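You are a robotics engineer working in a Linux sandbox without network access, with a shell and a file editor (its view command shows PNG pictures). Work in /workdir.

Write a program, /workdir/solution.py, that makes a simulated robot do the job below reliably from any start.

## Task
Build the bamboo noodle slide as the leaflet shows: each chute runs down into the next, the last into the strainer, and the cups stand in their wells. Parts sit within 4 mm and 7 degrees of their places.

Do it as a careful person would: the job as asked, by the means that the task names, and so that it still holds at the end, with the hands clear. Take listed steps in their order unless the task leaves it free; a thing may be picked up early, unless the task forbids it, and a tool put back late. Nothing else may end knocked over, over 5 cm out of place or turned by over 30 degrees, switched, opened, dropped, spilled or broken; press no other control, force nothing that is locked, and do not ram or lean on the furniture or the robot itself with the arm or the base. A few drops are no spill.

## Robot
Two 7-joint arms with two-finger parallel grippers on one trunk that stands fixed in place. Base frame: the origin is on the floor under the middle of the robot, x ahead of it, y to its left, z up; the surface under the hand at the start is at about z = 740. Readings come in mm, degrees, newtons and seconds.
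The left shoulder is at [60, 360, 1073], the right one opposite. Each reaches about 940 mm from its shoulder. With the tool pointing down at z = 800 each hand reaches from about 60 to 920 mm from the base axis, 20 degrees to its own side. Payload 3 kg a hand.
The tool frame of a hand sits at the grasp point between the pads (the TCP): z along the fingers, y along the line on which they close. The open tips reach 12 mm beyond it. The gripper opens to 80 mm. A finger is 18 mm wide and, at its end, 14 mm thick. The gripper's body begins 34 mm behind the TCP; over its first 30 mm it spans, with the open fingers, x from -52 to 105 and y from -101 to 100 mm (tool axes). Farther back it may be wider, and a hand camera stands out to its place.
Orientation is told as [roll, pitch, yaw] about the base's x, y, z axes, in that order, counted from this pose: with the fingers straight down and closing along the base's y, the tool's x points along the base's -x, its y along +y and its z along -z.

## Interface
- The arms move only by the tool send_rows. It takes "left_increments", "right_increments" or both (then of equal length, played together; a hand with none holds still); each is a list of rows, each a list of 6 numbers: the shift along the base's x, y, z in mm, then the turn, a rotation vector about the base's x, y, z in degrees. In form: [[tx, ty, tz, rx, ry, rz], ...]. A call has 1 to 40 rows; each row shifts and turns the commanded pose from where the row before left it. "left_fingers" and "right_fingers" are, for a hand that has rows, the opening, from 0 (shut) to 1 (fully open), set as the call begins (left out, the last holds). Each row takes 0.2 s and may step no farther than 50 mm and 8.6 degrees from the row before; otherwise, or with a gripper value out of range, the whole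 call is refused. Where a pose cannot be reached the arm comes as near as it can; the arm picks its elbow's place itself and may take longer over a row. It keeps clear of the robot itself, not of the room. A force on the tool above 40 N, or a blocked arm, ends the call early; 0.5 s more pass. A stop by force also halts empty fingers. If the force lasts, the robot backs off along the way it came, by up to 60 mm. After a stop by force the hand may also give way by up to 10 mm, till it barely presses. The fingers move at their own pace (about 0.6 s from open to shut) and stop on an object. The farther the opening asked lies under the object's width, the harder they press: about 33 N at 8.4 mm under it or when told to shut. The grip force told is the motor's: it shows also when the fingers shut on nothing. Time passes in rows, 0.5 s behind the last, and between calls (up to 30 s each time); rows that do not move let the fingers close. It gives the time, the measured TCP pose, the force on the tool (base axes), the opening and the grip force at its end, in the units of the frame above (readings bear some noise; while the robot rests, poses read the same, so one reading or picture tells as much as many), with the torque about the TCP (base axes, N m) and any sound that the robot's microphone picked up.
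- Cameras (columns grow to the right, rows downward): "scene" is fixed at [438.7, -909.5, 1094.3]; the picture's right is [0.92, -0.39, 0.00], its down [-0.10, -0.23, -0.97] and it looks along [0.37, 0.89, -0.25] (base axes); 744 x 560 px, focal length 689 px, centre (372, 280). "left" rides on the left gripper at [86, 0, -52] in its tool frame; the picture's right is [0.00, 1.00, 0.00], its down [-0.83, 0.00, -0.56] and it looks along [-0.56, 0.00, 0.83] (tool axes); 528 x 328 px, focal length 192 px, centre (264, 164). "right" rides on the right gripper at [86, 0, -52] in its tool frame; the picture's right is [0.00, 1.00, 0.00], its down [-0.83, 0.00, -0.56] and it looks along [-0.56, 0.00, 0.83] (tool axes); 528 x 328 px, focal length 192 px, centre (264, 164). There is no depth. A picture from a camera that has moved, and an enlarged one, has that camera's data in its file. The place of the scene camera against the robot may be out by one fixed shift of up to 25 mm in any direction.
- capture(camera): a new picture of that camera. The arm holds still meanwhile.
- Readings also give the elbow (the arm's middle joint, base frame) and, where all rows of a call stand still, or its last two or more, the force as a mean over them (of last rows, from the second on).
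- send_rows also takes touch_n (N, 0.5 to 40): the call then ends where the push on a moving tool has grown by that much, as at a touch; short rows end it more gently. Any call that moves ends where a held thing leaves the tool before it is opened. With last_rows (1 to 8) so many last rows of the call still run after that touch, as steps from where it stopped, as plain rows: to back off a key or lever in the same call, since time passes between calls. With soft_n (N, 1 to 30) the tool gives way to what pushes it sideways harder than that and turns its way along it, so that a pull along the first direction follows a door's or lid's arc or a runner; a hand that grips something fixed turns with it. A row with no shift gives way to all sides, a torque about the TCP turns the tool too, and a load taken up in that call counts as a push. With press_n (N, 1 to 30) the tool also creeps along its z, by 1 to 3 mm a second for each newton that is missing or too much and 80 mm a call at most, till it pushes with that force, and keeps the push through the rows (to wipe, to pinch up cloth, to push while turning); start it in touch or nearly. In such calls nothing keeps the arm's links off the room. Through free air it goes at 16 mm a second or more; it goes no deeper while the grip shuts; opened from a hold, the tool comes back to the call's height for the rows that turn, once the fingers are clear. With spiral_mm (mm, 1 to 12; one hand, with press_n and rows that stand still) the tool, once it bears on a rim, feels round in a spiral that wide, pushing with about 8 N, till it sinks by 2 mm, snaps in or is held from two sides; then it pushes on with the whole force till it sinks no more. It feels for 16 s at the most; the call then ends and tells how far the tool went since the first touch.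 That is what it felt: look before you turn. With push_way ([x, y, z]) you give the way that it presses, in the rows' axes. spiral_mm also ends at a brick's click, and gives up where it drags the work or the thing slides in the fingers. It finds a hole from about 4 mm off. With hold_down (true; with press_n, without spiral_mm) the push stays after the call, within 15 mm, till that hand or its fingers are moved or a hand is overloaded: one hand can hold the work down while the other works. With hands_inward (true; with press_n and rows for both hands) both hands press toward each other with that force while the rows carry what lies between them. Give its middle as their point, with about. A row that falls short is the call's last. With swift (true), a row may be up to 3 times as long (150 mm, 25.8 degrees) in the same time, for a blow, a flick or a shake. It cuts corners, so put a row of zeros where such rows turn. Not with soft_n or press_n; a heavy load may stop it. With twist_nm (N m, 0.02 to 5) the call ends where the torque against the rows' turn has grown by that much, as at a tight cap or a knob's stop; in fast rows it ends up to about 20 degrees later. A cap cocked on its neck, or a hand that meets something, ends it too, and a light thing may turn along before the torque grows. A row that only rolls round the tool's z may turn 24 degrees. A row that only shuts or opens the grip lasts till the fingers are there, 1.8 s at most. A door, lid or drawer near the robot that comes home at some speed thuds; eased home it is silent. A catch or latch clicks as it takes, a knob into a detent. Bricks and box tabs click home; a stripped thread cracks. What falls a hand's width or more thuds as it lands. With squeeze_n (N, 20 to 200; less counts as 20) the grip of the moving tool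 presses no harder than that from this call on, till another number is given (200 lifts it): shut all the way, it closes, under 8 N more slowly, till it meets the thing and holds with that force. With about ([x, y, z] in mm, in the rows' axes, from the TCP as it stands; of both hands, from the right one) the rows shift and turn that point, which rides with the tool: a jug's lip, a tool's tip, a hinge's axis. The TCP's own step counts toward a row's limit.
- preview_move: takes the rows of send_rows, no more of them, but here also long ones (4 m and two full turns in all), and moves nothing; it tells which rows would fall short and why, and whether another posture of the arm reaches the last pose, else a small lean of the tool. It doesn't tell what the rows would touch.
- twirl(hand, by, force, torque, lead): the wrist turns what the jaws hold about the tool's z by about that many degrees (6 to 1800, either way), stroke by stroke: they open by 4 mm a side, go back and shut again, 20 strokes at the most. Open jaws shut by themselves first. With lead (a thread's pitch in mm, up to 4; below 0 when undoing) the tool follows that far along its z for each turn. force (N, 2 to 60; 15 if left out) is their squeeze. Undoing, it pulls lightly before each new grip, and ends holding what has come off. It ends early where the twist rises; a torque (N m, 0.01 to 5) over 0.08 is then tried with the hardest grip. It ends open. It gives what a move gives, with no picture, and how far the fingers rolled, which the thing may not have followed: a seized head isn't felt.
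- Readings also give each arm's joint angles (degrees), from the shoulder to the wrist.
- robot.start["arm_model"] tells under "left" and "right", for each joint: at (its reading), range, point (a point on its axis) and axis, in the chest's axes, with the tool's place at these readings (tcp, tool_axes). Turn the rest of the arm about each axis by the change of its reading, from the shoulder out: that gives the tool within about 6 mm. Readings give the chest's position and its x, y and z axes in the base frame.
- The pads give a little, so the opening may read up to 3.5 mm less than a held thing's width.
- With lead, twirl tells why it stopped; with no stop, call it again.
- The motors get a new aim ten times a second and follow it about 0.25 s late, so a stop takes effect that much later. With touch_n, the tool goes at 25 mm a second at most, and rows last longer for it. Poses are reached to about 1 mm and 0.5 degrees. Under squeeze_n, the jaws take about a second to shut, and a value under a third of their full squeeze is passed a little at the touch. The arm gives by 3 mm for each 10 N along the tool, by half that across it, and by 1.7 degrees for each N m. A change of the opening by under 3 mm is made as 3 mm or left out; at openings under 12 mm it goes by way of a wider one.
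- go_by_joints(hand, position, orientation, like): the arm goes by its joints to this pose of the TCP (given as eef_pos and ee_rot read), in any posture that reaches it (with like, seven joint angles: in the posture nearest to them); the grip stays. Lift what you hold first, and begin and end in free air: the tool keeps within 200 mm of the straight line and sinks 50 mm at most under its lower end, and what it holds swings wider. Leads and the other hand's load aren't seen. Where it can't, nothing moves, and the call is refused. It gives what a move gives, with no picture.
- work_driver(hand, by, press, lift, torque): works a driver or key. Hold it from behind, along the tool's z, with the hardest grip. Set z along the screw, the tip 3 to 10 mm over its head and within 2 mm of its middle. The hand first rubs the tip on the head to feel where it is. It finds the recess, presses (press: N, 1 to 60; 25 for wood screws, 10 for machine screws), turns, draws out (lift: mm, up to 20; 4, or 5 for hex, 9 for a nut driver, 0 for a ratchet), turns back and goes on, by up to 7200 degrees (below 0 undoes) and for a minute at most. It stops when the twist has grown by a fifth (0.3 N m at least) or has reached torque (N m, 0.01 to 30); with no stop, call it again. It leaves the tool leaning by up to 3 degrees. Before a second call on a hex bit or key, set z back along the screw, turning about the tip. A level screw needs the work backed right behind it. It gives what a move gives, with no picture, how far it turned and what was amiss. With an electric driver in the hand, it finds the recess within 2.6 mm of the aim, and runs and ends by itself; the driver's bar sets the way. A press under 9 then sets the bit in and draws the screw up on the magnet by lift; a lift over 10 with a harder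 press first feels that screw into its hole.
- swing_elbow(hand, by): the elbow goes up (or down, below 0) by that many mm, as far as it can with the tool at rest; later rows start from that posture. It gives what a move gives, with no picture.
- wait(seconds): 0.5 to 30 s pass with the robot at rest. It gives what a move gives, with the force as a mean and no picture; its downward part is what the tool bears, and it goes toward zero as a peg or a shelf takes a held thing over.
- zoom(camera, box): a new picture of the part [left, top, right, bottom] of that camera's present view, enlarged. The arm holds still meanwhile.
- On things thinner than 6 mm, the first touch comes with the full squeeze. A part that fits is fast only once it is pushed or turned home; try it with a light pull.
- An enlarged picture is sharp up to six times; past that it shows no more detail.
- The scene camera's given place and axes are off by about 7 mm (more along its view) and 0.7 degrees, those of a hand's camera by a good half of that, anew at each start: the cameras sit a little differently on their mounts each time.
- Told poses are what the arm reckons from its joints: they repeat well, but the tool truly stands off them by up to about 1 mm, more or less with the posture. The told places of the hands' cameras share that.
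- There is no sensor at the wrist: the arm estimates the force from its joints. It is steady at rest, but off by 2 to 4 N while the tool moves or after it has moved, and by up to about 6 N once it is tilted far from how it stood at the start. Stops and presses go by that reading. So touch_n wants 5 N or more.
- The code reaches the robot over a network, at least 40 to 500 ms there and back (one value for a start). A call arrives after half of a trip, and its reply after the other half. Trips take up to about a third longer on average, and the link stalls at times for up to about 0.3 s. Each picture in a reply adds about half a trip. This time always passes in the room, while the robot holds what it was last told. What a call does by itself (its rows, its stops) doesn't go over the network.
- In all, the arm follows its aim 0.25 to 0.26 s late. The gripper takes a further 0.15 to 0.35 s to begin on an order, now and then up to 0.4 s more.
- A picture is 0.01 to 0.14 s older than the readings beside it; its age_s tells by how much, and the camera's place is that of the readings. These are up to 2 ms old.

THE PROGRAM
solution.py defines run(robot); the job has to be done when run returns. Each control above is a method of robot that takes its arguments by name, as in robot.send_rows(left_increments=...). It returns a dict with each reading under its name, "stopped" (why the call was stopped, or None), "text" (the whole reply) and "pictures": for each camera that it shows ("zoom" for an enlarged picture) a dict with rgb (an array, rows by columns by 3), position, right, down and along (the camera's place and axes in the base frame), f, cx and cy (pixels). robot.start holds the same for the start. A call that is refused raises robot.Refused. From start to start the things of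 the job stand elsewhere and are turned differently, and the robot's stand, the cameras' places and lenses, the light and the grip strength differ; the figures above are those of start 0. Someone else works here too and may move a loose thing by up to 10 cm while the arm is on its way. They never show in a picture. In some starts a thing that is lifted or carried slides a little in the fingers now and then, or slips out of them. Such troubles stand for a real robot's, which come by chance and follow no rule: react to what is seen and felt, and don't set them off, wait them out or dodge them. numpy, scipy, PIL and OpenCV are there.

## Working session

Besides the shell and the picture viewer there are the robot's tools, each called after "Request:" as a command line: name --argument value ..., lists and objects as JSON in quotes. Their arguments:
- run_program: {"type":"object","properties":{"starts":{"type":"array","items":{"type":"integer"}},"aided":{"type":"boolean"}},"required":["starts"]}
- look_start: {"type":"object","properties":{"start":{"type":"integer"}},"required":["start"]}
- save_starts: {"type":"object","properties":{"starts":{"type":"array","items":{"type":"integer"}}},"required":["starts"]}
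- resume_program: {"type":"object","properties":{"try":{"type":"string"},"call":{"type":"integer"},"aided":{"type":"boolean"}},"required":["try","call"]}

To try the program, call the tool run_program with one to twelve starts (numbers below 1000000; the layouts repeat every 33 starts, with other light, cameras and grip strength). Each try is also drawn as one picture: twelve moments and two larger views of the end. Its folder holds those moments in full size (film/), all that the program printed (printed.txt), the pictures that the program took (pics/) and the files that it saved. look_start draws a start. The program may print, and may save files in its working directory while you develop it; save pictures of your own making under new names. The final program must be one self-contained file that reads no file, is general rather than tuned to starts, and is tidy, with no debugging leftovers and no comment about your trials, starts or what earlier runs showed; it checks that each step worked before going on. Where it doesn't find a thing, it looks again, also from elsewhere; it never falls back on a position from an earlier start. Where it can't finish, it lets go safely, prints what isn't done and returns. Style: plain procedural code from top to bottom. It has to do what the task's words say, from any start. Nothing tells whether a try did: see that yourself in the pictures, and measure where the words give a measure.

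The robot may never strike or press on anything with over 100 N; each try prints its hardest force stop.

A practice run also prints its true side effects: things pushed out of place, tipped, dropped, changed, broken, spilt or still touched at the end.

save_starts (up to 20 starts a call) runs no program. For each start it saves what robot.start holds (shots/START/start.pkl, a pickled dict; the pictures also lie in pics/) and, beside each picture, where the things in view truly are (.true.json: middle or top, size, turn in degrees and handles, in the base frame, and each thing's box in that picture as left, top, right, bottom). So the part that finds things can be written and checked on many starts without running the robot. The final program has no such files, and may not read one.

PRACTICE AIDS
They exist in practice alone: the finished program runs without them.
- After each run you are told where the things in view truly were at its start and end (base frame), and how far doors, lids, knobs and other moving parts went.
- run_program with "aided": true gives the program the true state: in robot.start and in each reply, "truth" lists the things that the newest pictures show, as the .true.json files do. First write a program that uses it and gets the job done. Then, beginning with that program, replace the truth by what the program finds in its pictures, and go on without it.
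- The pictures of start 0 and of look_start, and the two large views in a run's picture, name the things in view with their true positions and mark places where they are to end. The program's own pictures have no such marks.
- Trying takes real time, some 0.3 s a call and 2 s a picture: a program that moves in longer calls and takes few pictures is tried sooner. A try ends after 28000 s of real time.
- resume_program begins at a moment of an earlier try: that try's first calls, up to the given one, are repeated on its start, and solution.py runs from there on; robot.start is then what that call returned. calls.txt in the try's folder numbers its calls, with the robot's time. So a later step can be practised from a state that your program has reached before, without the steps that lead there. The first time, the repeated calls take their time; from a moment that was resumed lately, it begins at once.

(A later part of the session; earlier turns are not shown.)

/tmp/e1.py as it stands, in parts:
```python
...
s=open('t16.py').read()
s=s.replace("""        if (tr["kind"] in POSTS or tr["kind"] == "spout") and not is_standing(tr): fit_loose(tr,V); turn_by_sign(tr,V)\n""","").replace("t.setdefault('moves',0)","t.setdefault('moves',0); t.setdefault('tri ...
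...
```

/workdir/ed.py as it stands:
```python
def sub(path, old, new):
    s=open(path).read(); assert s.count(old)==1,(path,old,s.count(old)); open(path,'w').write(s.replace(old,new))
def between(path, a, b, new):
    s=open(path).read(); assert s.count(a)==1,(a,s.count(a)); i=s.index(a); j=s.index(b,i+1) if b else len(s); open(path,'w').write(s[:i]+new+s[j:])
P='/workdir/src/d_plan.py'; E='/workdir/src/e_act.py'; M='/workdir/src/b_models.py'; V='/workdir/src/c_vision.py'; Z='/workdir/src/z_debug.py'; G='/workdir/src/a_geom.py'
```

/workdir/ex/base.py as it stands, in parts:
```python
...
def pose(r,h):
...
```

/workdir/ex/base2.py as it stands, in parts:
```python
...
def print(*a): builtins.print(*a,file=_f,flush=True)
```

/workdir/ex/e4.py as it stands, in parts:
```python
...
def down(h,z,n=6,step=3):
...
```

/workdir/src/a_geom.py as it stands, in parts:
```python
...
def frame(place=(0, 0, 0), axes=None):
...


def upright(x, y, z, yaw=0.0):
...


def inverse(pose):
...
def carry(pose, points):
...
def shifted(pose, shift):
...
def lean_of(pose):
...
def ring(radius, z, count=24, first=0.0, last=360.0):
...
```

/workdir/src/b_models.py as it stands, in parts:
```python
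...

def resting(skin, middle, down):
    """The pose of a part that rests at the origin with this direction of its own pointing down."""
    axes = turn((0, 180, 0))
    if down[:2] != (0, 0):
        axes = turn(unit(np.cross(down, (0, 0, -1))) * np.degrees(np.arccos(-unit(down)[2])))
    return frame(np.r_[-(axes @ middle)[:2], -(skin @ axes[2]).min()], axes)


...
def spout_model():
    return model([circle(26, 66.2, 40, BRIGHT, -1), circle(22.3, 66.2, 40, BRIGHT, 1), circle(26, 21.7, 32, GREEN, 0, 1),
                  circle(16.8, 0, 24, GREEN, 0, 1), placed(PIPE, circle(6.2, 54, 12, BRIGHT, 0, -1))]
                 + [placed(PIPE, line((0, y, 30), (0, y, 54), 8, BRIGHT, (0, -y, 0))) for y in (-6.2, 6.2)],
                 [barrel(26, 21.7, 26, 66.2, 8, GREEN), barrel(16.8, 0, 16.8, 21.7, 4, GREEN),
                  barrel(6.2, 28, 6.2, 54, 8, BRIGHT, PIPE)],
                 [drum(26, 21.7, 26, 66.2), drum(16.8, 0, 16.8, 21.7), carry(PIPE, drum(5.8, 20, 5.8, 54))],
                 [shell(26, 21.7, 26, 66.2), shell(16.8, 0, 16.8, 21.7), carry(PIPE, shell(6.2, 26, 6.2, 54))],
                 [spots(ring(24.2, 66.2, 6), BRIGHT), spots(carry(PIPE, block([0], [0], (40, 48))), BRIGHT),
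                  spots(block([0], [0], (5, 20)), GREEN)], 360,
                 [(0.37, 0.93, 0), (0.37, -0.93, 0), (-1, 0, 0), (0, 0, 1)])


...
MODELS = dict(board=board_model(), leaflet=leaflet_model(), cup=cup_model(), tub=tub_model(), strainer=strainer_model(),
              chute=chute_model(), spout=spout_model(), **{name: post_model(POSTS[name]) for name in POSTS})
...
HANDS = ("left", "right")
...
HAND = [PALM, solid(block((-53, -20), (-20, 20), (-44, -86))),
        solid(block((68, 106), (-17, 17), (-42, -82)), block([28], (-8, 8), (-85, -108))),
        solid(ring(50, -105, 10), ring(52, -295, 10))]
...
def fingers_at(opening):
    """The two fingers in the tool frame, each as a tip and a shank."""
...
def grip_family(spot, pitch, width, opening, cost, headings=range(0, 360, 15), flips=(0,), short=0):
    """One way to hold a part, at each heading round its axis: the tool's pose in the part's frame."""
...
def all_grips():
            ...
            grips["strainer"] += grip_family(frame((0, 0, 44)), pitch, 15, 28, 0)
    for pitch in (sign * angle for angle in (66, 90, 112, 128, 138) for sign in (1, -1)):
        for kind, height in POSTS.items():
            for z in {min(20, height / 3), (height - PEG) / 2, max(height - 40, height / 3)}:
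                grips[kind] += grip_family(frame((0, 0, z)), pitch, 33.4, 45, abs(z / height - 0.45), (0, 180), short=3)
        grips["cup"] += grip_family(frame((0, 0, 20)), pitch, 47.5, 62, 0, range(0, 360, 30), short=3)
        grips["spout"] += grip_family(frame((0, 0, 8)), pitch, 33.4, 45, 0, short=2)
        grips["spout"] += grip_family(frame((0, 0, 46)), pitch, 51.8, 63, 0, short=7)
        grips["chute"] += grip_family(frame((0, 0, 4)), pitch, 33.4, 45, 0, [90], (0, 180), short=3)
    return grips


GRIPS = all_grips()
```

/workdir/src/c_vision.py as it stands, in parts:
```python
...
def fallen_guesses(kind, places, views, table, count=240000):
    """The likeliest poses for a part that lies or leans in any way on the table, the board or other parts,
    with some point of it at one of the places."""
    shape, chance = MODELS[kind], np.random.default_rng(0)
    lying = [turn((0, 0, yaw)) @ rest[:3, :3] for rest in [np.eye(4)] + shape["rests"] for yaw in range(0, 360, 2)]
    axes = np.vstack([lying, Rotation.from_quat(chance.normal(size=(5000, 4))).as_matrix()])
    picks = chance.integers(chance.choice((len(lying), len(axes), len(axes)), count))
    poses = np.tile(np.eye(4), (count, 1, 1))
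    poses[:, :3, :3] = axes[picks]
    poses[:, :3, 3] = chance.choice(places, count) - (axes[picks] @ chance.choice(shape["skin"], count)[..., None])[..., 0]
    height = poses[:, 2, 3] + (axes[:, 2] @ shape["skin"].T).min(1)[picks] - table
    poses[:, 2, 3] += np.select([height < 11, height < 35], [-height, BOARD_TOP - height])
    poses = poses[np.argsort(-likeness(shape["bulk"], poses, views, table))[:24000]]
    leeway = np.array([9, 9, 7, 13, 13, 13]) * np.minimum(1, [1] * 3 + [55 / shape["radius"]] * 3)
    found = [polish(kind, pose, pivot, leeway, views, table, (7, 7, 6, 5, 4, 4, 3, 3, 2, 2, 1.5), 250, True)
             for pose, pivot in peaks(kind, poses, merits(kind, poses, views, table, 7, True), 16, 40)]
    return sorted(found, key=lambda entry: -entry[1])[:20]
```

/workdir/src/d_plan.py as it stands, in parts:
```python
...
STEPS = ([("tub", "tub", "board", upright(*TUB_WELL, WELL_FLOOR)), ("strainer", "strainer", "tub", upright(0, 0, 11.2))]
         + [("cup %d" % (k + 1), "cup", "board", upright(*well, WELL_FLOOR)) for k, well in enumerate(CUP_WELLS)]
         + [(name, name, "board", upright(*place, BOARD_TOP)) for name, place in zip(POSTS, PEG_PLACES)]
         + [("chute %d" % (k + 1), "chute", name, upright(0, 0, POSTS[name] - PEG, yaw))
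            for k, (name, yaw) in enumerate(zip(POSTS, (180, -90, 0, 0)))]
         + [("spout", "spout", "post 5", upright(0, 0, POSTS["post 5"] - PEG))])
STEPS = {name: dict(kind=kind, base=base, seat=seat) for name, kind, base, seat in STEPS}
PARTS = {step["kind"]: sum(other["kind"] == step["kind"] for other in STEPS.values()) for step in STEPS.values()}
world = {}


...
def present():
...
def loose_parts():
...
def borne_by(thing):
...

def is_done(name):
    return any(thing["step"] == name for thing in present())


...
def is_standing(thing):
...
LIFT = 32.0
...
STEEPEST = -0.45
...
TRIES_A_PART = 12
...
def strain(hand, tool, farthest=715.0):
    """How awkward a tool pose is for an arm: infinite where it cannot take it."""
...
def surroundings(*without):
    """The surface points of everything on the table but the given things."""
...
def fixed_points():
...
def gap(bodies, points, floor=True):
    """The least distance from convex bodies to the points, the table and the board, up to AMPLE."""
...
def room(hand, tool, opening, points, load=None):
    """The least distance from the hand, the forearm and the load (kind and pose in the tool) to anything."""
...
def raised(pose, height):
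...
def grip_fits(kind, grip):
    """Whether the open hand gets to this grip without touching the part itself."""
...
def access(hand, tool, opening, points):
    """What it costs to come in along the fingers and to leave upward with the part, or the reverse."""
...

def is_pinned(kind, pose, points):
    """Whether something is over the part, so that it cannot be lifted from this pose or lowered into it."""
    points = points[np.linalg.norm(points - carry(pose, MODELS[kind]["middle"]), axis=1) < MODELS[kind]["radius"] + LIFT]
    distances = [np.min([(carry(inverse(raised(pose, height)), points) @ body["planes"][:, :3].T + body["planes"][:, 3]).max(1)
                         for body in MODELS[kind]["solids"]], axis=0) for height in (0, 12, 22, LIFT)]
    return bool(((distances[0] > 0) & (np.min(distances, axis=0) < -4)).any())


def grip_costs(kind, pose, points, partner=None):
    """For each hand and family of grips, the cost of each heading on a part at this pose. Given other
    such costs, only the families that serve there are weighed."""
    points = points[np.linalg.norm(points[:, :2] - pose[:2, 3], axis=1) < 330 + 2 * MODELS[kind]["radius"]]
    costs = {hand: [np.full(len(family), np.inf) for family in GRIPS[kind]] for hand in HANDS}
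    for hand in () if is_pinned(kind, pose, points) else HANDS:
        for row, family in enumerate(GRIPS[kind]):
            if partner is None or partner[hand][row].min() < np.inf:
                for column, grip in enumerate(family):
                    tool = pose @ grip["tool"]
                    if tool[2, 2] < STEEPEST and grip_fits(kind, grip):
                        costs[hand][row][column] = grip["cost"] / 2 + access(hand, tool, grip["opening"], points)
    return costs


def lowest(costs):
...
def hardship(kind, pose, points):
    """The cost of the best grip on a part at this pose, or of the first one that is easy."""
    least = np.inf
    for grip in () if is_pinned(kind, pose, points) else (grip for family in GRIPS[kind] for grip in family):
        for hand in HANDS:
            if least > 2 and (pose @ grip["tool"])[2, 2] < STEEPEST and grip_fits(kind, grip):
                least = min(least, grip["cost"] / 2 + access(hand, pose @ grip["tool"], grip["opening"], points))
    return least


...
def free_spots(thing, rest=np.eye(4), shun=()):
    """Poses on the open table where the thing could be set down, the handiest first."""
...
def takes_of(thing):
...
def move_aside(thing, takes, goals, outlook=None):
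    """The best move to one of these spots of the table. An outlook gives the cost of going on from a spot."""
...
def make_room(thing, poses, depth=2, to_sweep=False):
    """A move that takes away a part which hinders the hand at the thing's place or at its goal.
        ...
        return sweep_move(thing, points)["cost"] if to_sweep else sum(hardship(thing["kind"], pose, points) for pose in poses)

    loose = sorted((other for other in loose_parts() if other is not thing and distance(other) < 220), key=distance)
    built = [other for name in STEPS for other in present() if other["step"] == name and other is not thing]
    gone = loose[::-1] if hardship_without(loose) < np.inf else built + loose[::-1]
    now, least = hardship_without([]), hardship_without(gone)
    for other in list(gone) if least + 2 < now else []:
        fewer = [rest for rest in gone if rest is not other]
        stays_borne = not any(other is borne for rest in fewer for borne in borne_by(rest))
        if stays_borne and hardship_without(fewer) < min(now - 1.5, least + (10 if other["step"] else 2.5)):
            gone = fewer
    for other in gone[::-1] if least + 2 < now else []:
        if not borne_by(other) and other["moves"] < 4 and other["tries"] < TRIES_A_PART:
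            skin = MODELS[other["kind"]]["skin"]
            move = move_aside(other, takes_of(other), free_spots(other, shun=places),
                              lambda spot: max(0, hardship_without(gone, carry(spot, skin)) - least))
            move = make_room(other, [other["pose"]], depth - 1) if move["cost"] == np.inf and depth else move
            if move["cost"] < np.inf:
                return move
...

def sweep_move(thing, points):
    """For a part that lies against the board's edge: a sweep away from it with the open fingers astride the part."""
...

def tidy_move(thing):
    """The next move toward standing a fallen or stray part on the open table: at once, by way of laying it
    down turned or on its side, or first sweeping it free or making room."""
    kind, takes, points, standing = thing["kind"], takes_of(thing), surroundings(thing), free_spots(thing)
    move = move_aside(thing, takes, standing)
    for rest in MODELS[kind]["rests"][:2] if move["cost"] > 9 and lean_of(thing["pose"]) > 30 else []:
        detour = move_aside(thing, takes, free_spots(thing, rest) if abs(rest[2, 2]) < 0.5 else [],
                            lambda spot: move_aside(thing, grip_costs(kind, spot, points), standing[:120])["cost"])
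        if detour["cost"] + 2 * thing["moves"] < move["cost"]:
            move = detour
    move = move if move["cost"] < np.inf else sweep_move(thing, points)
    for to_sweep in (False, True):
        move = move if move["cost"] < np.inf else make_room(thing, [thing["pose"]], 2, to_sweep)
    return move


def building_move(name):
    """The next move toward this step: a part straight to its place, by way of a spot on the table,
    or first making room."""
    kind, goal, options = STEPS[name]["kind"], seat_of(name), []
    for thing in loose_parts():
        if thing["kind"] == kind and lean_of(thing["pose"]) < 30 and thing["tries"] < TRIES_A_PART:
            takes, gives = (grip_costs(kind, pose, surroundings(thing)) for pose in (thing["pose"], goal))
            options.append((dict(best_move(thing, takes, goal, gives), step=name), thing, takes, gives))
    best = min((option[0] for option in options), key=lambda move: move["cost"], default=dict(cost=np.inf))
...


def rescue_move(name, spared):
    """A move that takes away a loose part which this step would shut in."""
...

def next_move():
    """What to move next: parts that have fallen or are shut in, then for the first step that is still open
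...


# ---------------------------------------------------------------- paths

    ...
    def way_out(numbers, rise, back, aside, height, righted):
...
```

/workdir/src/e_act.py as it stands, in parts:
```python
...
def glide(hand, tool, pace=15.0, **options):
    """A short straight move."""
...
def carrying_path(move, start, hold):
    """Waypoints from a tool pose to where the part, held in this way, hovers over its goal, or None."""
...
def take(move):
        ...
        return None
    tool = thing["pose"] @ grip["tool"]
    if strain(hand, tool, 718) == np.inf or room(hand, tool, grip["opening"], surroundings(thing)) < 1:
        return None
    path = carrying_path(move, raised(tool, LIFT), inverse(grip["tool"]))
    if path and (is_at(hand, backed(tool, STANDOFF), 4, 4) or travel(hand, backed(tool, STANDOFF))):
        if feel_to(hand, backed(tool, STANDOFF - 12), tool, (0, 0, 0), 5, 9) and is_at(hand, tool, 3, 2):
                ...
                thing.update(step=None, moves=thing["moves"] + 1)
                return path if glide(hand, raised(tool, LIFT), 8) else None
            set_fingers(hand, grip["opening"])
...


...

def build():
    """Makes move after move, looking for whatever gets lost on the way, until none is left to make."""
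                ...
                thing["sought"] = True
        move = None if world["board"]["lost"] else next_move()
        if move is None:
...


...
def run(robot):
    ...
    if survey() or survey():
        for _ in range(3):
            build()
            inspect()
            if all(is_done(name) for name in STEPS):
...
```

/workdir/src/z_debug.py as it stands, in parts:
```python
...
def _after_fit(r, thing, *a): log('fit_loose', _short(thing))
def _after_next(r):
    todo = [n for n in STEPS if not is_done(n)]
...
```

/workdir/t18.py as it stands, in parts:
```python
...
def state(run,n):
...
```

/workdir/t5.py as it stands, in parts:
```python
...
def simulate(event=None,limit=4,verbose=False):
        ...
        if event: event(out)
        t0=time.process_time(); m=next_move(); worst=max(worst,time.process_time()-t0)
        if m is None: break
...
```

View /tmp/m.png

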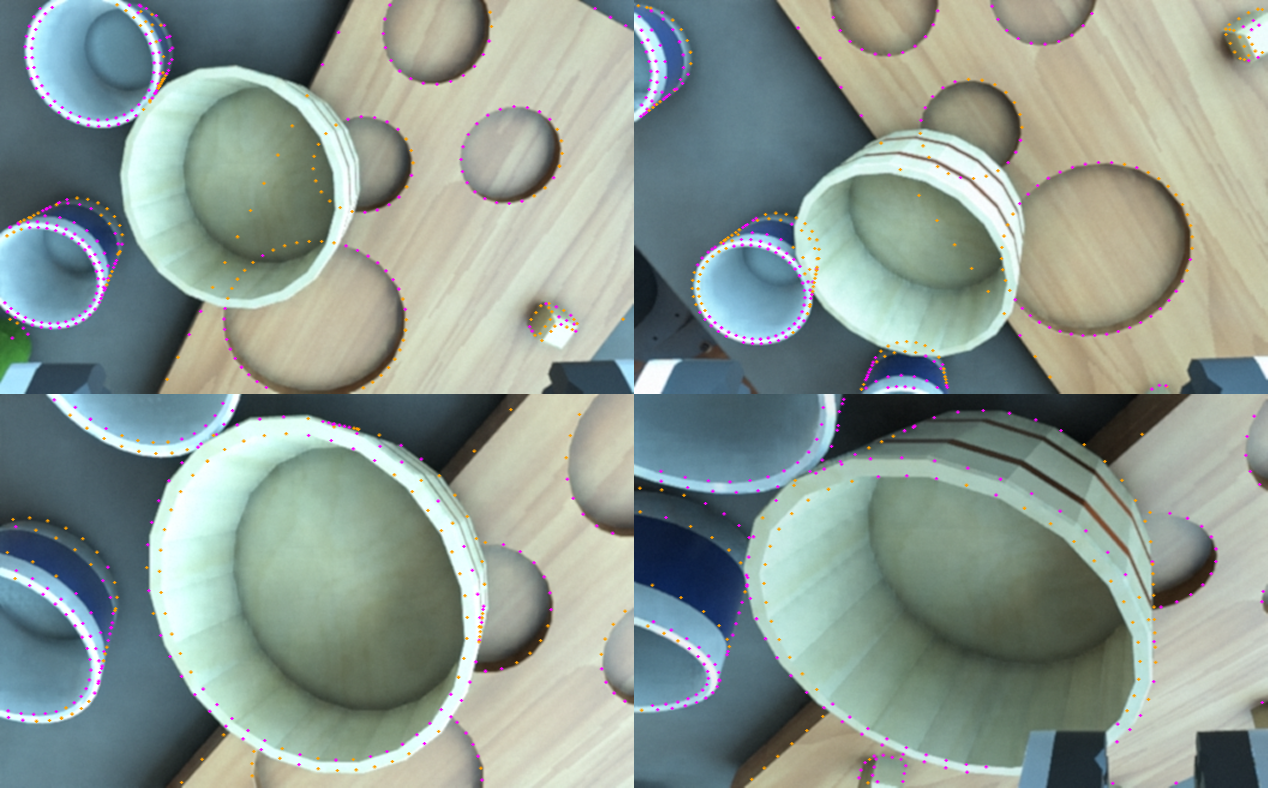

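```bash
cd /workdir && python3 - <<'EOF'
from ed import *
# grips
sub(M,'''        grips["chute"] += grip_family(frame((0, 0, 4)), pitch, 33.4, 45, 0, [90], (0, 180), short=3)
''','''    for pitch in (78, 90, 102, 114, 126, 138, 156, 180):
        grips["chute"] += grip_family(frame((0, 0, 2.5)), pitch, 33.4, 45, 0, range(0, 360, 18), (0, 180), short=4)
''')
sub(M,'[(0.37, 0.93, 0), (0.37, -0.93, 0), (-1, 0, 0), (0, 0, 1)]','[(0.37, 0.93, 0), (0.37, -0.93, 0), (0, 0, 1)]')
sub(M,'''def resting(skin, middle, down):
    """The pose of a part that rests at the origin with this direction of its own pointing down."""
''','''def resting(skin, middle, down):
    """The pose of a part that rests at the origin with this direction of its own pointing down."""
''')
sub(V,'''    picks = chance''','''    axes = axes if shape["rests"] else axes[axes[:, 2, 2] > 0.2]
    picks = chance''')
# way out
between(P,'def is_pinned(','def grip_costs(','''def way_out(kind, pose, points):
    """A shift that lifts a part from this pose past whatever is over it, or None. From its seat it must go straight up."""
    shape, ways = MODELS[kind], [np.array([0, 0, LIFT])]
    points = points[np.linalg.norm(points - carry(pose, shape["middle"]), axis=1) < shape["radius"] + 1.3 * LIFT]
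    if lean_of(pose) > 10 or pose[2, 3] < world["table"] + 5:
        ways += list(ring(18, LIFT, 8)) + list(ring(32, 0.7 * LIFT, 8))
    for way in ways:
        inside = [carry(inverse(shifted(pose, share * way)), points) for share in (0, 0.35, 0.7, 1)]
        distances = np.min([(inside @ body["planes"][:, :3].T + body["planes"][:, 3]).max(2) for body in shape["solids"]], 0)
        if not ((distances[0] > 0) & (distances.min(0) < -4)).any():
            return way
    return None


''')
sub(P,'for hand in () if is_pinned(kind, pose, points) else HANDS:','for hand in () if way_out(kind, pose, points) is None else HANDS:')
sub(P,'for grip in () if is_pinned(kind, pose, points) else (grip','for grip in () if way_out(kind, pose, points) is None else (grip')
sub(E,'''    tool = thing["pose"] @ grip["tool"]
    if strain(hand, tool, 718) == np.inf or room(hand, tool, grip["opening"], surroundings(thing)) < 1:
        return None
    path = carrying_path(move, raised(tool, LIFT), inverse(grip["tool"]))
''','''    tool, points = thing["pose"] @ grip["tool"], surroundings(thing)
    lift = way_out(thing["kind"], thing["pose"], points)
    is_free = lift is not None and all(room(hand, shifted(tool, way), grip["opening"], points) > 1 for way in (0, lift))
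    path = is_free and strain(hand, tool, 718) < np.inf and carrying_path(move, shifted(tool, lift), inverse(grip["tool"]))
''')
sub(E,'return path if glide(hand, raised(tool, LIFT), 8) else None','return path if glide(hand, shifted(tool, lift), 8) else None')
# order of taking off
sub(P,'''world = {}
''','''FLOW = ["spout", "chute 4", "chute 3", "chute 2", "chute 1", "strainer"]
world = {}
''')
sub(P,'''def is_done(name):''','''def held_down_by(thing):
    """What has to come off before a built part can: what it bears, and what pours into it."""
    return borne_by(thing) + [other for other in present() if (other["step"], thing["step"]) in zip(FLOW, FLOW[1:])]


def is_done(name):''')
sub(P,'''        stays_borne = not any(other is borne for rest in fewer for borne in borne_by(rest))
        if stays_borne and''','''        may_stay = not any(other is upper for rest in fewer for upper in held_down_by(rest))
        if may_stay and''')
sub(P,'''    for other in gone[::-1] if least + 2 < now else []:
        if not borne_by(other) and''','''    for other in ([rest for rest in gone if rest["step"] is None] or gone)[::-1] if least + 2 < now else []:
        if not held_down_by(other) and''')
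between(P,'def tidy_move(','def building_move(','''def tidy_move(thing):
    """The next move toward standing a fallen or stray part on the open table: at once, by way of laying it on its side,
    by way of putting it down in the open as it is, or by first sweeping it free or making room."""
    kind, takes, points, standing = thing["kind"], takes_of(thing), surroundings(thing), free_spots(thing)
    move, sides = move_aside(thing, takes, standing), [rest for rest in MODELS[kind]["rests"] if abs(rest[2, 2]) < 0.5]

    def onward(spot, goals):
        return move_aside(thing, grip_costs(kind, spot, points), goals[:120])["cost"]

    for rest in sides if move["cost"] > 9 and lean_of(thing["pose"]) > 30 else []:
        detour = move_aside(thing, takes, free_spots(thing, rest), lambda spot: onward(spot, standing))
        move = detour if detour["cost"] + 2 * thing["moves"] < move["cost"] else move
    if move["cost"] == np.inf and sides and thing["moves"] < 7:
        as_it_is = resting(MODELS[kind]["skin"], MODELS[kind]["middle"], tuple(-thing["pose"][2, :3]))
        lying = free_spots(thing, sides[0])
        move = move_aside(thing, takes, free_spots(thing, as_it_is), lambda spot: min(20, onward(spot, lying)))
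    if move["cost"] == np.inf and thing["moves"] < 7:
        move = sweep_move(thing, points)
    for to_sweep in (False, True):
        move = move if move["cost"] < np.inf else make_room(thing, [thing["pose"]], 2, to_sweep)
    return move


''')
between(P,'def next_move(','# ---------------------------------------------------------------- paths','''def next_move(may_skip):
    """What to move next: parts that have fallen or are shut in, then for the first step that is still open
    any part that it would shut in, then its own part."""
    for thing in loose_parts():
        is_handy = is_standing(thing) and hardship(thing["kind"], thing["pose"], fixed_points()) < np.inf
        move = dict(cost=np.inf) if is_handy or thing["tries"] >= TRIES_A_PART else tidy_move(thing)
        if move["cost"] < np.inf:
            return move
    for name in [name for name in STEPS if not is_done(name)][:None if may_skip else 1]:
        move = building_move(name) if is_done(STEPS[name]["base"]) else dict(cost=np.inf)
        if move["cost"] < np.inf:
            return move["step"] and rescue_move(name, move["thing"]) or move
    return None


''')
sub(E,'def build():','def build(may_skip):')
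sub(E,'else next_move()','else next_move(may_skip)')
sub(E,'''        for _ in range(3):
            build()
''','''        for may_skip in (False, False, False, True):
            build(may_skip)
''')
sub(Z,'def _after_next(r):','def _after_next(r, *a):')
sub('t5.py','m=next_move()','m=next_move(False)')
EOF
(./py t18.py 015_start39 142 go > /tmp/a.txt 2>&1 & (./py t18.py 015_start38 117 go; ./py t18.py 015_start35 85 go; ./py t18.py 015_start35 93 go ) > /tmp/b.txt 2>&1; wait); cat /tmp/a.txt /tmp/b.txt | cut -c1-700
```

```text
spout [653.39 -79.4  777.66] 66.18387928122176
Traceback (most recent call last):
  File "/workdir/t18.py", line 22, in <module>
    if not is_standing(th): print(th['kind'],middle_of(th),lean_of(th['pose'])); diagnose(th)
                                                                                 ~~~~~~~~^^^^
  File "/workdir/t18.py", line 17, in diagnose
    print('pinned',is_pinned(th['kind'],th['pose'],pts))
                   ^^^^^^^^^
NameError: name 'is_pinned' is not defined. Did you mean: 'is_wanted'?
chute [ 789.77 -299.11  768.91] 50.01619394802262
Traceback (most recent call last):
  File "/workdir/t18.py", line 22, in <module>
    if not is_standing(th): print(th['kind'],middle_of(th),lean_of(th['pose'])); diagnose(th)
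                                                                                 ~~~~~~~~^^^^
  File "/workdir/t18.py", line 17, in diagnose
    print('pinned',is_pinned(th['kind'],th['pose'],pts))
                   ^^^^^^^^^
NameError: name 'is_pinned' is not defined. Did you mean: 'is_wanted'?
chute [ 857.69 -198.82  777.88] 96.63715376251457
Traceback (most recent call last):
  File "/workdir/t18.py", line 22, in <module>
    if not is_standing(th): print(th['kind'],middle_of(th),lean_of(th['pose'])); diagnose(th)
                                                                                 ~~~~~~~~^^^^
  File "/workdir/t18.py", line 17, in diagnose
    print('pinned',is_pinned(th['kind'],th['pose'],pts))
                   ^^^^^^^^^
NameError: name 'is_pinned' is not defined. Did you mean: 'is_wanted'?
(2, ["FAIL ['chute 4', 'spout']", 'worst 1s']) 2.4823241233825684
```

```bash
cd /workdir && sed -i "s/print('pinned',is_pinned(/print('way',way_out(/" t18.py
(./py t18.py 015_start39 142 go > /tmp/a.txt 2>&1 & (./py t18.py 015_start38 117 go; ./py t18.py 015_start35 85 go; ./py t18.py 015_start35 96 go ) > /tmp/b.txt 2>&1; wait); cat /tmp/a.txt /tmp/b.txt | cut -c1-700
```

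```text
spout [653.39 -79.4  777.66] 66.18387928122176
way [ 0.  0. 32.]
left w33 z8 lean90 tilt25 fingers 3.3 hand 11.7 access 5.2
right w33 z8 lean90 tilt25 fingers 3.3 hand 11.7 access 6.5
left w33 z8 lean90 tilt25 fingers 3.3 hand 15.2 access 5.3
right w33 z8 lean90 tilt25 fingers 3.3 hand 15.2 access 6.0
left w51 z49 lean66 tilt20 fingers 15.0 hand 3.1 access 5.4
right w51 z49 lean66 tilt20 fingers 15.0 hand 3.1 access 5.5
left w51 z49 lean66 tilt20 fingers 15.0 hand 3.1 access 5.4
right w51 z49 lean66 tilt20 fingers 15.0 hand 3.1 access 5.4
(3, ['[spout~>626,-63~] l 27.4 w51 l65', '[spout~>620,-35] r 0.7 w51 l12', 'worst 265s']) 271.4511318206787
chute [ 789.77 -299.11  768.91] 50.01619394802262
way [-18.   0.  32.]
right w33 z3 lean78 tilt29 fingers -1.1 hand 14.1 access inf
right w33 z3 lean78 tilt29 fingers -1.1 hand 2.7 access inf
right w4 z38 lean51 tilt40 fingers -2.4 hand 2.2 access inf
right w4 z38 lean51 tilt40 fingers -2.4 hand 2.2 access inf
right w33 z3 lean78 tilt37 fingers -9.0 hand -13.9 access inf
right w33 z3 lean78 tilt37 fingers -9.0 hand -13.9 access inf
right w4 z49 lean52 tilt4 fingers -1.2 hand -31.5 access inf
right w4 z49 lean52 tilt4 fingers -1.2 hand -31.5 access inf
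(10, ['[chute>640,35] r 5.3 w4 l7', '[chute~!>640,210] r 1.0 w43 l23', '[post 2~!>600,-210] r 0.8 w33 l12', '[chute~>640,-280] r 6.3 w4 l44', '[chute>640,35] l 6.7 w4 l7', 'worst 4s']) 24.649845123291016
chute [ 857.69 -198.82  777.88] 96.63715376251457
way [ 0.  0. 32.]
right w33 z3 lean78 tilt22 fingers 2.4 hand 1.0 access inf
right w33 z2 lean102 tilt13 fingers 3.0 hand -2.7 access inf
right w33 z3 lean78 tilt22 fingers 2.4 hand -3.0 access inf
right w33 z3 lean90 tilt13 fingers 3.1 hand -5.2 access inf
right w33 z3 lean90 tilt13 fingers 3.1 hand -6.6 access inf
right w33 z2 lean102 tilt13 fingers 3.0 hand -10.4 access inf
right w33 z3 lean90 tilt30 fingers -4.8 hand -13.5 access inf
right w33 z3 lean78 tilt35 fingers -2.9 hand -13.5 access inf
(8, ['SWEEP [chute~>848,-209~] r 13.3 w48 l104', '[chute~>624,103~] r 14.2 w33 l89', '[chute~>600,70] r 8.8 w4 l34', '[chute>620,35] l 6.2 w4 l7', 'worst 12s']) 27.812004327774048
(2, ["FAIL ['chute 4', 'spout']", 'worst 1s']) 2.674004554748535
```

```bash
cd /workdir && python3 - <<'EOF'
from ed import *
between(P,'def grip_costs(','def lowest(','''def grip_costs(kind, pose, points, partner=None):
    """For each hand and family of grips, the cost of each heading on a part at this pose. Given other
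    such costs, only the grips that can serve there too are weighed."""
    points = points[np.linalg.norm(points[:, :2] - pose[:2, 3], axis=1) < 330 + 2 * MODELS[kind]["radius"]]
    costs = {hand: [np.full(len(family), np.inf) for family in GRIPS[kind]] for hand in HANDS}
    for hand in () if way_out(kind, pose, points) is None else HANDS:
        for row, family in enumerate(GRIPS[kind]):
            serves = costs[hand][row] > 0 if partner is None else partner[hand][row] < np.inf
            for column in np.flatnonzero(serves | (MODELS[kind]["symmetry"] < 360 and serves.any())):
                grip = family[column]
                tool = pose @ grip["tool"]
                if tool[2, 2] < STEEPEST and grip_fits(kind, grip):
                    costs[hand][row][column] = grip["cost"] / 2 + access(hand, tool, grip["opening"], points)
    return costs


''')
EOF
awk '$1>=685 && $1<=720' runs/015_start35/out.txt | grep -o "look[0-9]*" | tr '\n' ' '
(./py t18.py 015_start39 142 go > /tmp/a.txt 2>&1 & (./py t18.py 015_start35 95 go; ./py t18.py 015_start35 94 go) > /tmp/b.txt 2>&1; wait); cat /tmp/a.txt /tmp/b.txt | cut -c1-700
```

```text
look093 look094 look095 look096 spout [653.39 -79.4  777.66] 66.18387928122176
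way [ 0.  0. 32.]
left w33 z8 lean90 tilt25 fingers 3.3 hand 11.7 access 5.2
right w33 z8 lean90 tilt25 fingers 3.3 hand 11.7 access 6.5
left w33 z8 lean90 tilt25 fingers 3.3 hand 15.2 access 5.3
right w33 z8 lean90 tilt25 fingers 3.3 hand 15.2 access 6.0
left w51 z49 lean66 tilt20 fingers 15.0 hand 3.1 access 5.4
right w51 z49 lean66 tilt20 fingers 15.0 hand 3.1 access 5.5
left w51 z49 lean66 tilt20 fingers 15.0 hand 3.1 access 5.4
right w51 z49 lean66 tilt20 fingers 15.0 hand 3.1 access 5.4
(3, ['[spout~>626,-63~] l 27.4 w51 l65', '[spout~>620,-35] r 0.7 w51 l12', 'worst 33s']) 38.06398129463196
chute [ 866.39 -224.34  755.89] 172.47165189215923
way [ 0.  0. 32.]
right w33 z0 lean126 tilt48 fingers 13.2 hand 13.2 access 1.2
right w33 z-0 lean138 tilt36 fingers 14.0 hand 12.3 access 1.0
right w33 z-1 lean156 tilt19 fingers 3.0 hand 8.6 access 6.0
right w33 z-1 lean156 tilt19 fingers 3.0 hand 8.6 access 6.0
right w33 z1 lean114 tilt60 fingers 12.3 hand 1.1 access inf
right w33 z-1 lean156 tilt21 fingers 1.9 hand 0.7 access inf
right w33 z-1 lean156 tilt21 fingers 1.9 hand -0.6 access inf
right w33 z-0 lean138 tilt35 fingers 7.0 hand -0.7 access inf
(7, ['[chute~>619,30~] r 23.4 w33 l126', '[chute~>619,30~] l 21.7 w33 l156', '[chute~>619,30~] l 21.7 w33 l156', '[chute~>619,30~] l 21.7 w33 l156', '[chute~>619,30~] l 21.7 w33 l156', "FAIL ['chute 4', 'spout']", 'worst 23s']) 134.67390060424805
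chute [ 866.46 -224.22  756.35] 172.88310594698882
way [ 0.  0. 32.]
right w33 z0 lean126 tilt48 fingers 13.2 hand 13.1 access 1.2
right w33 z-0 lean138 tilt36 fingers 14.3 hand 12.0 access 1.1
right w33 z-1 lean156 tilt19 fingers 3.7 hand 8.6 access 5.3
right w33 z-1 lean156 tilt19 fingers 3.7 hand 8.6 access 5.3
right w33 z1 lean114 tilt60 fingers 12.4 hand 1.0 access inf
right w33 z-1 lean156 tilt21 fingers 2.6 hand 0.9 access inf
right w33 z-1 lean156 tilt21 fingers 2.6 hand -0.2 access inf
right w33 z-0 lean138 tilt35 fingers 7.2 hand -0.5 access inf
(7, ['[chute~>619,30~] r 23.4 w33 l126', '[chute~>619,30~] l 21.7 w33 l138', '[chute~>619,30~] l 21.7 w33 l138', '[chute~>619,30~] l 21.7 w33 l138', '[chute~>619,30~] l 21.7 w33 l138', "FAIL ['chute 4', 'spout']", 'worst 22s']) 130.86830496788025
```

```bash
cd /workdir && cat > /tmp/x.py <<'EOF'
from t18 import *
state('015_start35',95)
th=[t for t in loose_parts() if not is_standing(t)][0]
takes=takes_of(th); pts=surroundings(th)
for h in HANDS:
  for fam,c in zip(GRIPS['chute'],takes[h]):
    for g,x in zip(fam,c):
        if x<np.inf:
            print(h,g['heading'],g['tool'][:3,2],'%.1f'%x)
            for rest in MODELS['chute']['rests'][:2]:
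                S=free_spots(th,rest); T=[s@g['tool'] for s in S]
                print('   tz %.2f z %.1f'%(T[0][2,2],T[0][2,3]-740),'fing %.1f'%gap([(T[0],b) for b in fingers_at(45)],pts[-1:]),'hand %.1f'%gap([(T[0],b) for b in HAND],pts[-1:]),len(S),sum(strain(h,t)<np.inf for t in T),sum(access(h,t,45,pts)<np.inf for t in T))
EOF
./py /tmp/x.py
```

```text
right 144 [ 0.65 -0.48  0.59] 2.1
   tz 0.55 z 15.0 fing -45.9 hand -192.1 499 0 0
   tz -0.39 z 18.7 fing -19.5 hand -56.7 496 0 0
right 144 [ 0.54 -0.39  0.74] 1.9
   tz 0.49 z 15.2 fing -44.6 hand -174.7 499 0 0
   tz -0.29 z 18.3 fing -20.9 hand -63.1 496 0 0
right 216 [0.33 0.24 0.91] 6.9
   tz -0.12 z 17.6 fing -26.0 hand -72.9 499 0 0
   tz 0.36 z 15.7 fing -40.9 hand -136.6 496 0 0
right 216 [0.33 0.24 0.91] 6.9
   tz -0.12 z 17.6 fing -26.0 hand -72.9 499 0 0
   tz 0.36 z 15.7 fing -40.9 hand -136.6 496 0 0
```

```bash
cd /workdir && cat > /tmp/x.py <<'EOF'
from t18 import *
state('015_start35',95)
th=[t for t in loose_parts() if not is_standing(t)][0]
pts=surroundings(th)
for fam in GRIPS['chute']:
    for g in fam:
        if g['width']==33.4 and g['heading']==90:
            s=''
            for rest in MODELS['chute']['rests']:
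                T=upright(620,-400,740)@rest@g['tool']
                s+=' | tz %.2f f %.1f h %.1f'%(T[2,2],gap([(T,b) for b in fingers_at(45)],pts[-1:]),gap([(T,b) for b in HAND],pts[-1:])) if T[2,2]<STEEPEST else ' | -'
            print(g['tool'][:3,2],grip_fits('chute',g),s)
EOF
./py /tmp/x.py
```

```text
[-0.   -0.98 -0.21] True  | - | tz -1.00 f 7.8 h 30.0 | -
[-0.   -0.98 -0.21] True  | - | tz -1.00 f 7.8 h 30.0 | -
[-0. -1. -0.] True  | - | tz -0.99 f 7.5 h 30.0 | -
[-0. -1. -0.] True  | - | tz -0.99 f 7.5 h 30.0 | -
[-0.   -0.98  0.21] True  | - | tz -0.94 f 6.0 h 30.0 | -
[-0.   -0.98  0.21] True  | - | tz -0.94 f 6.0 h 25.4 | -
[-0.   -0.91  0.41] True  | - | tz -0.86 f 5.0 h 30.0 | -
[-0.   -0.91  0.41] True  | - | tz -0.86 f 5.0 h 1.3 | -
[-0.   -0.81  0.59] True  | - | tz -0.73 f 4.5 h 15.5 | tz -0.58 f 22.2 h -21.8
[-0.   -0.81  0.59] True  | - | tz -0.73 f 4.5 h -22.2 | tz -0.58 f 22.2 h 21.6
[-0.   -0.67  0.74] True  | - | tz -0.57 f 4.6 h 0.7 | tz -0.74 f 22.2 h 0.0
[-0.   -0.67  0.74] True  | - | tz -0.57 f 4.6 h -43.9 | tz -0.74 f 22.2 h 30.0
[-0.   -0.41  0.91] True  | - | - | tz -0.91 f 23.2 h 30.0
[-0.   -0.41  0.91] True  | - | - | tz -0.91 f 23.2 h 30.0
[-0. -0.  1.] True  | - | - | tz -0.99 f 26.2 h 30.0
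[-0. -0.  1.] True  | - | - | tz -0.99 f 26.2 h 30.0
```

```bash
cd /workdir && ls && wc -l src/*.py && cat build.sh
```

```text
__pycache__
brief.py
build.sh
cases.pkl
cases.py
ed.py
ex
geo_x.npy
geofit.py
keep
lay.py
lib.py
lk.py
montage.py
pics
pmodels.py
py
runs
shots
showlog.py
solution.py
src
start0
story.py
t1.py
t10.py
t11.py
t12.py
t13.py
t14.py
t15.py
t16.py
t17.py
t18.py
t2.py
t3.py
t4.py
t5.py
t6.py
t7.py
t8.py
t9.py
tri.py
tries.py
    12 src/0_head.py
   126 src/a_geom.py
   230 src/b_models.py
   313 src/c_vision.py
   528 src/d_plan.py
   709 src/e_act.py
    93 src/z_debug.py
  2011 total
#!/bin/bash
# build.sh [debug [extra.py]]
cd /workdir
if [ "$1" = debug ]; then cat src/[0-9a-z]*.py $2 > solution.py; else cat src/[0-9a-y]*.py > solution.py; fi
python3 -m py_compile solution.py && wc -l solution.py
```

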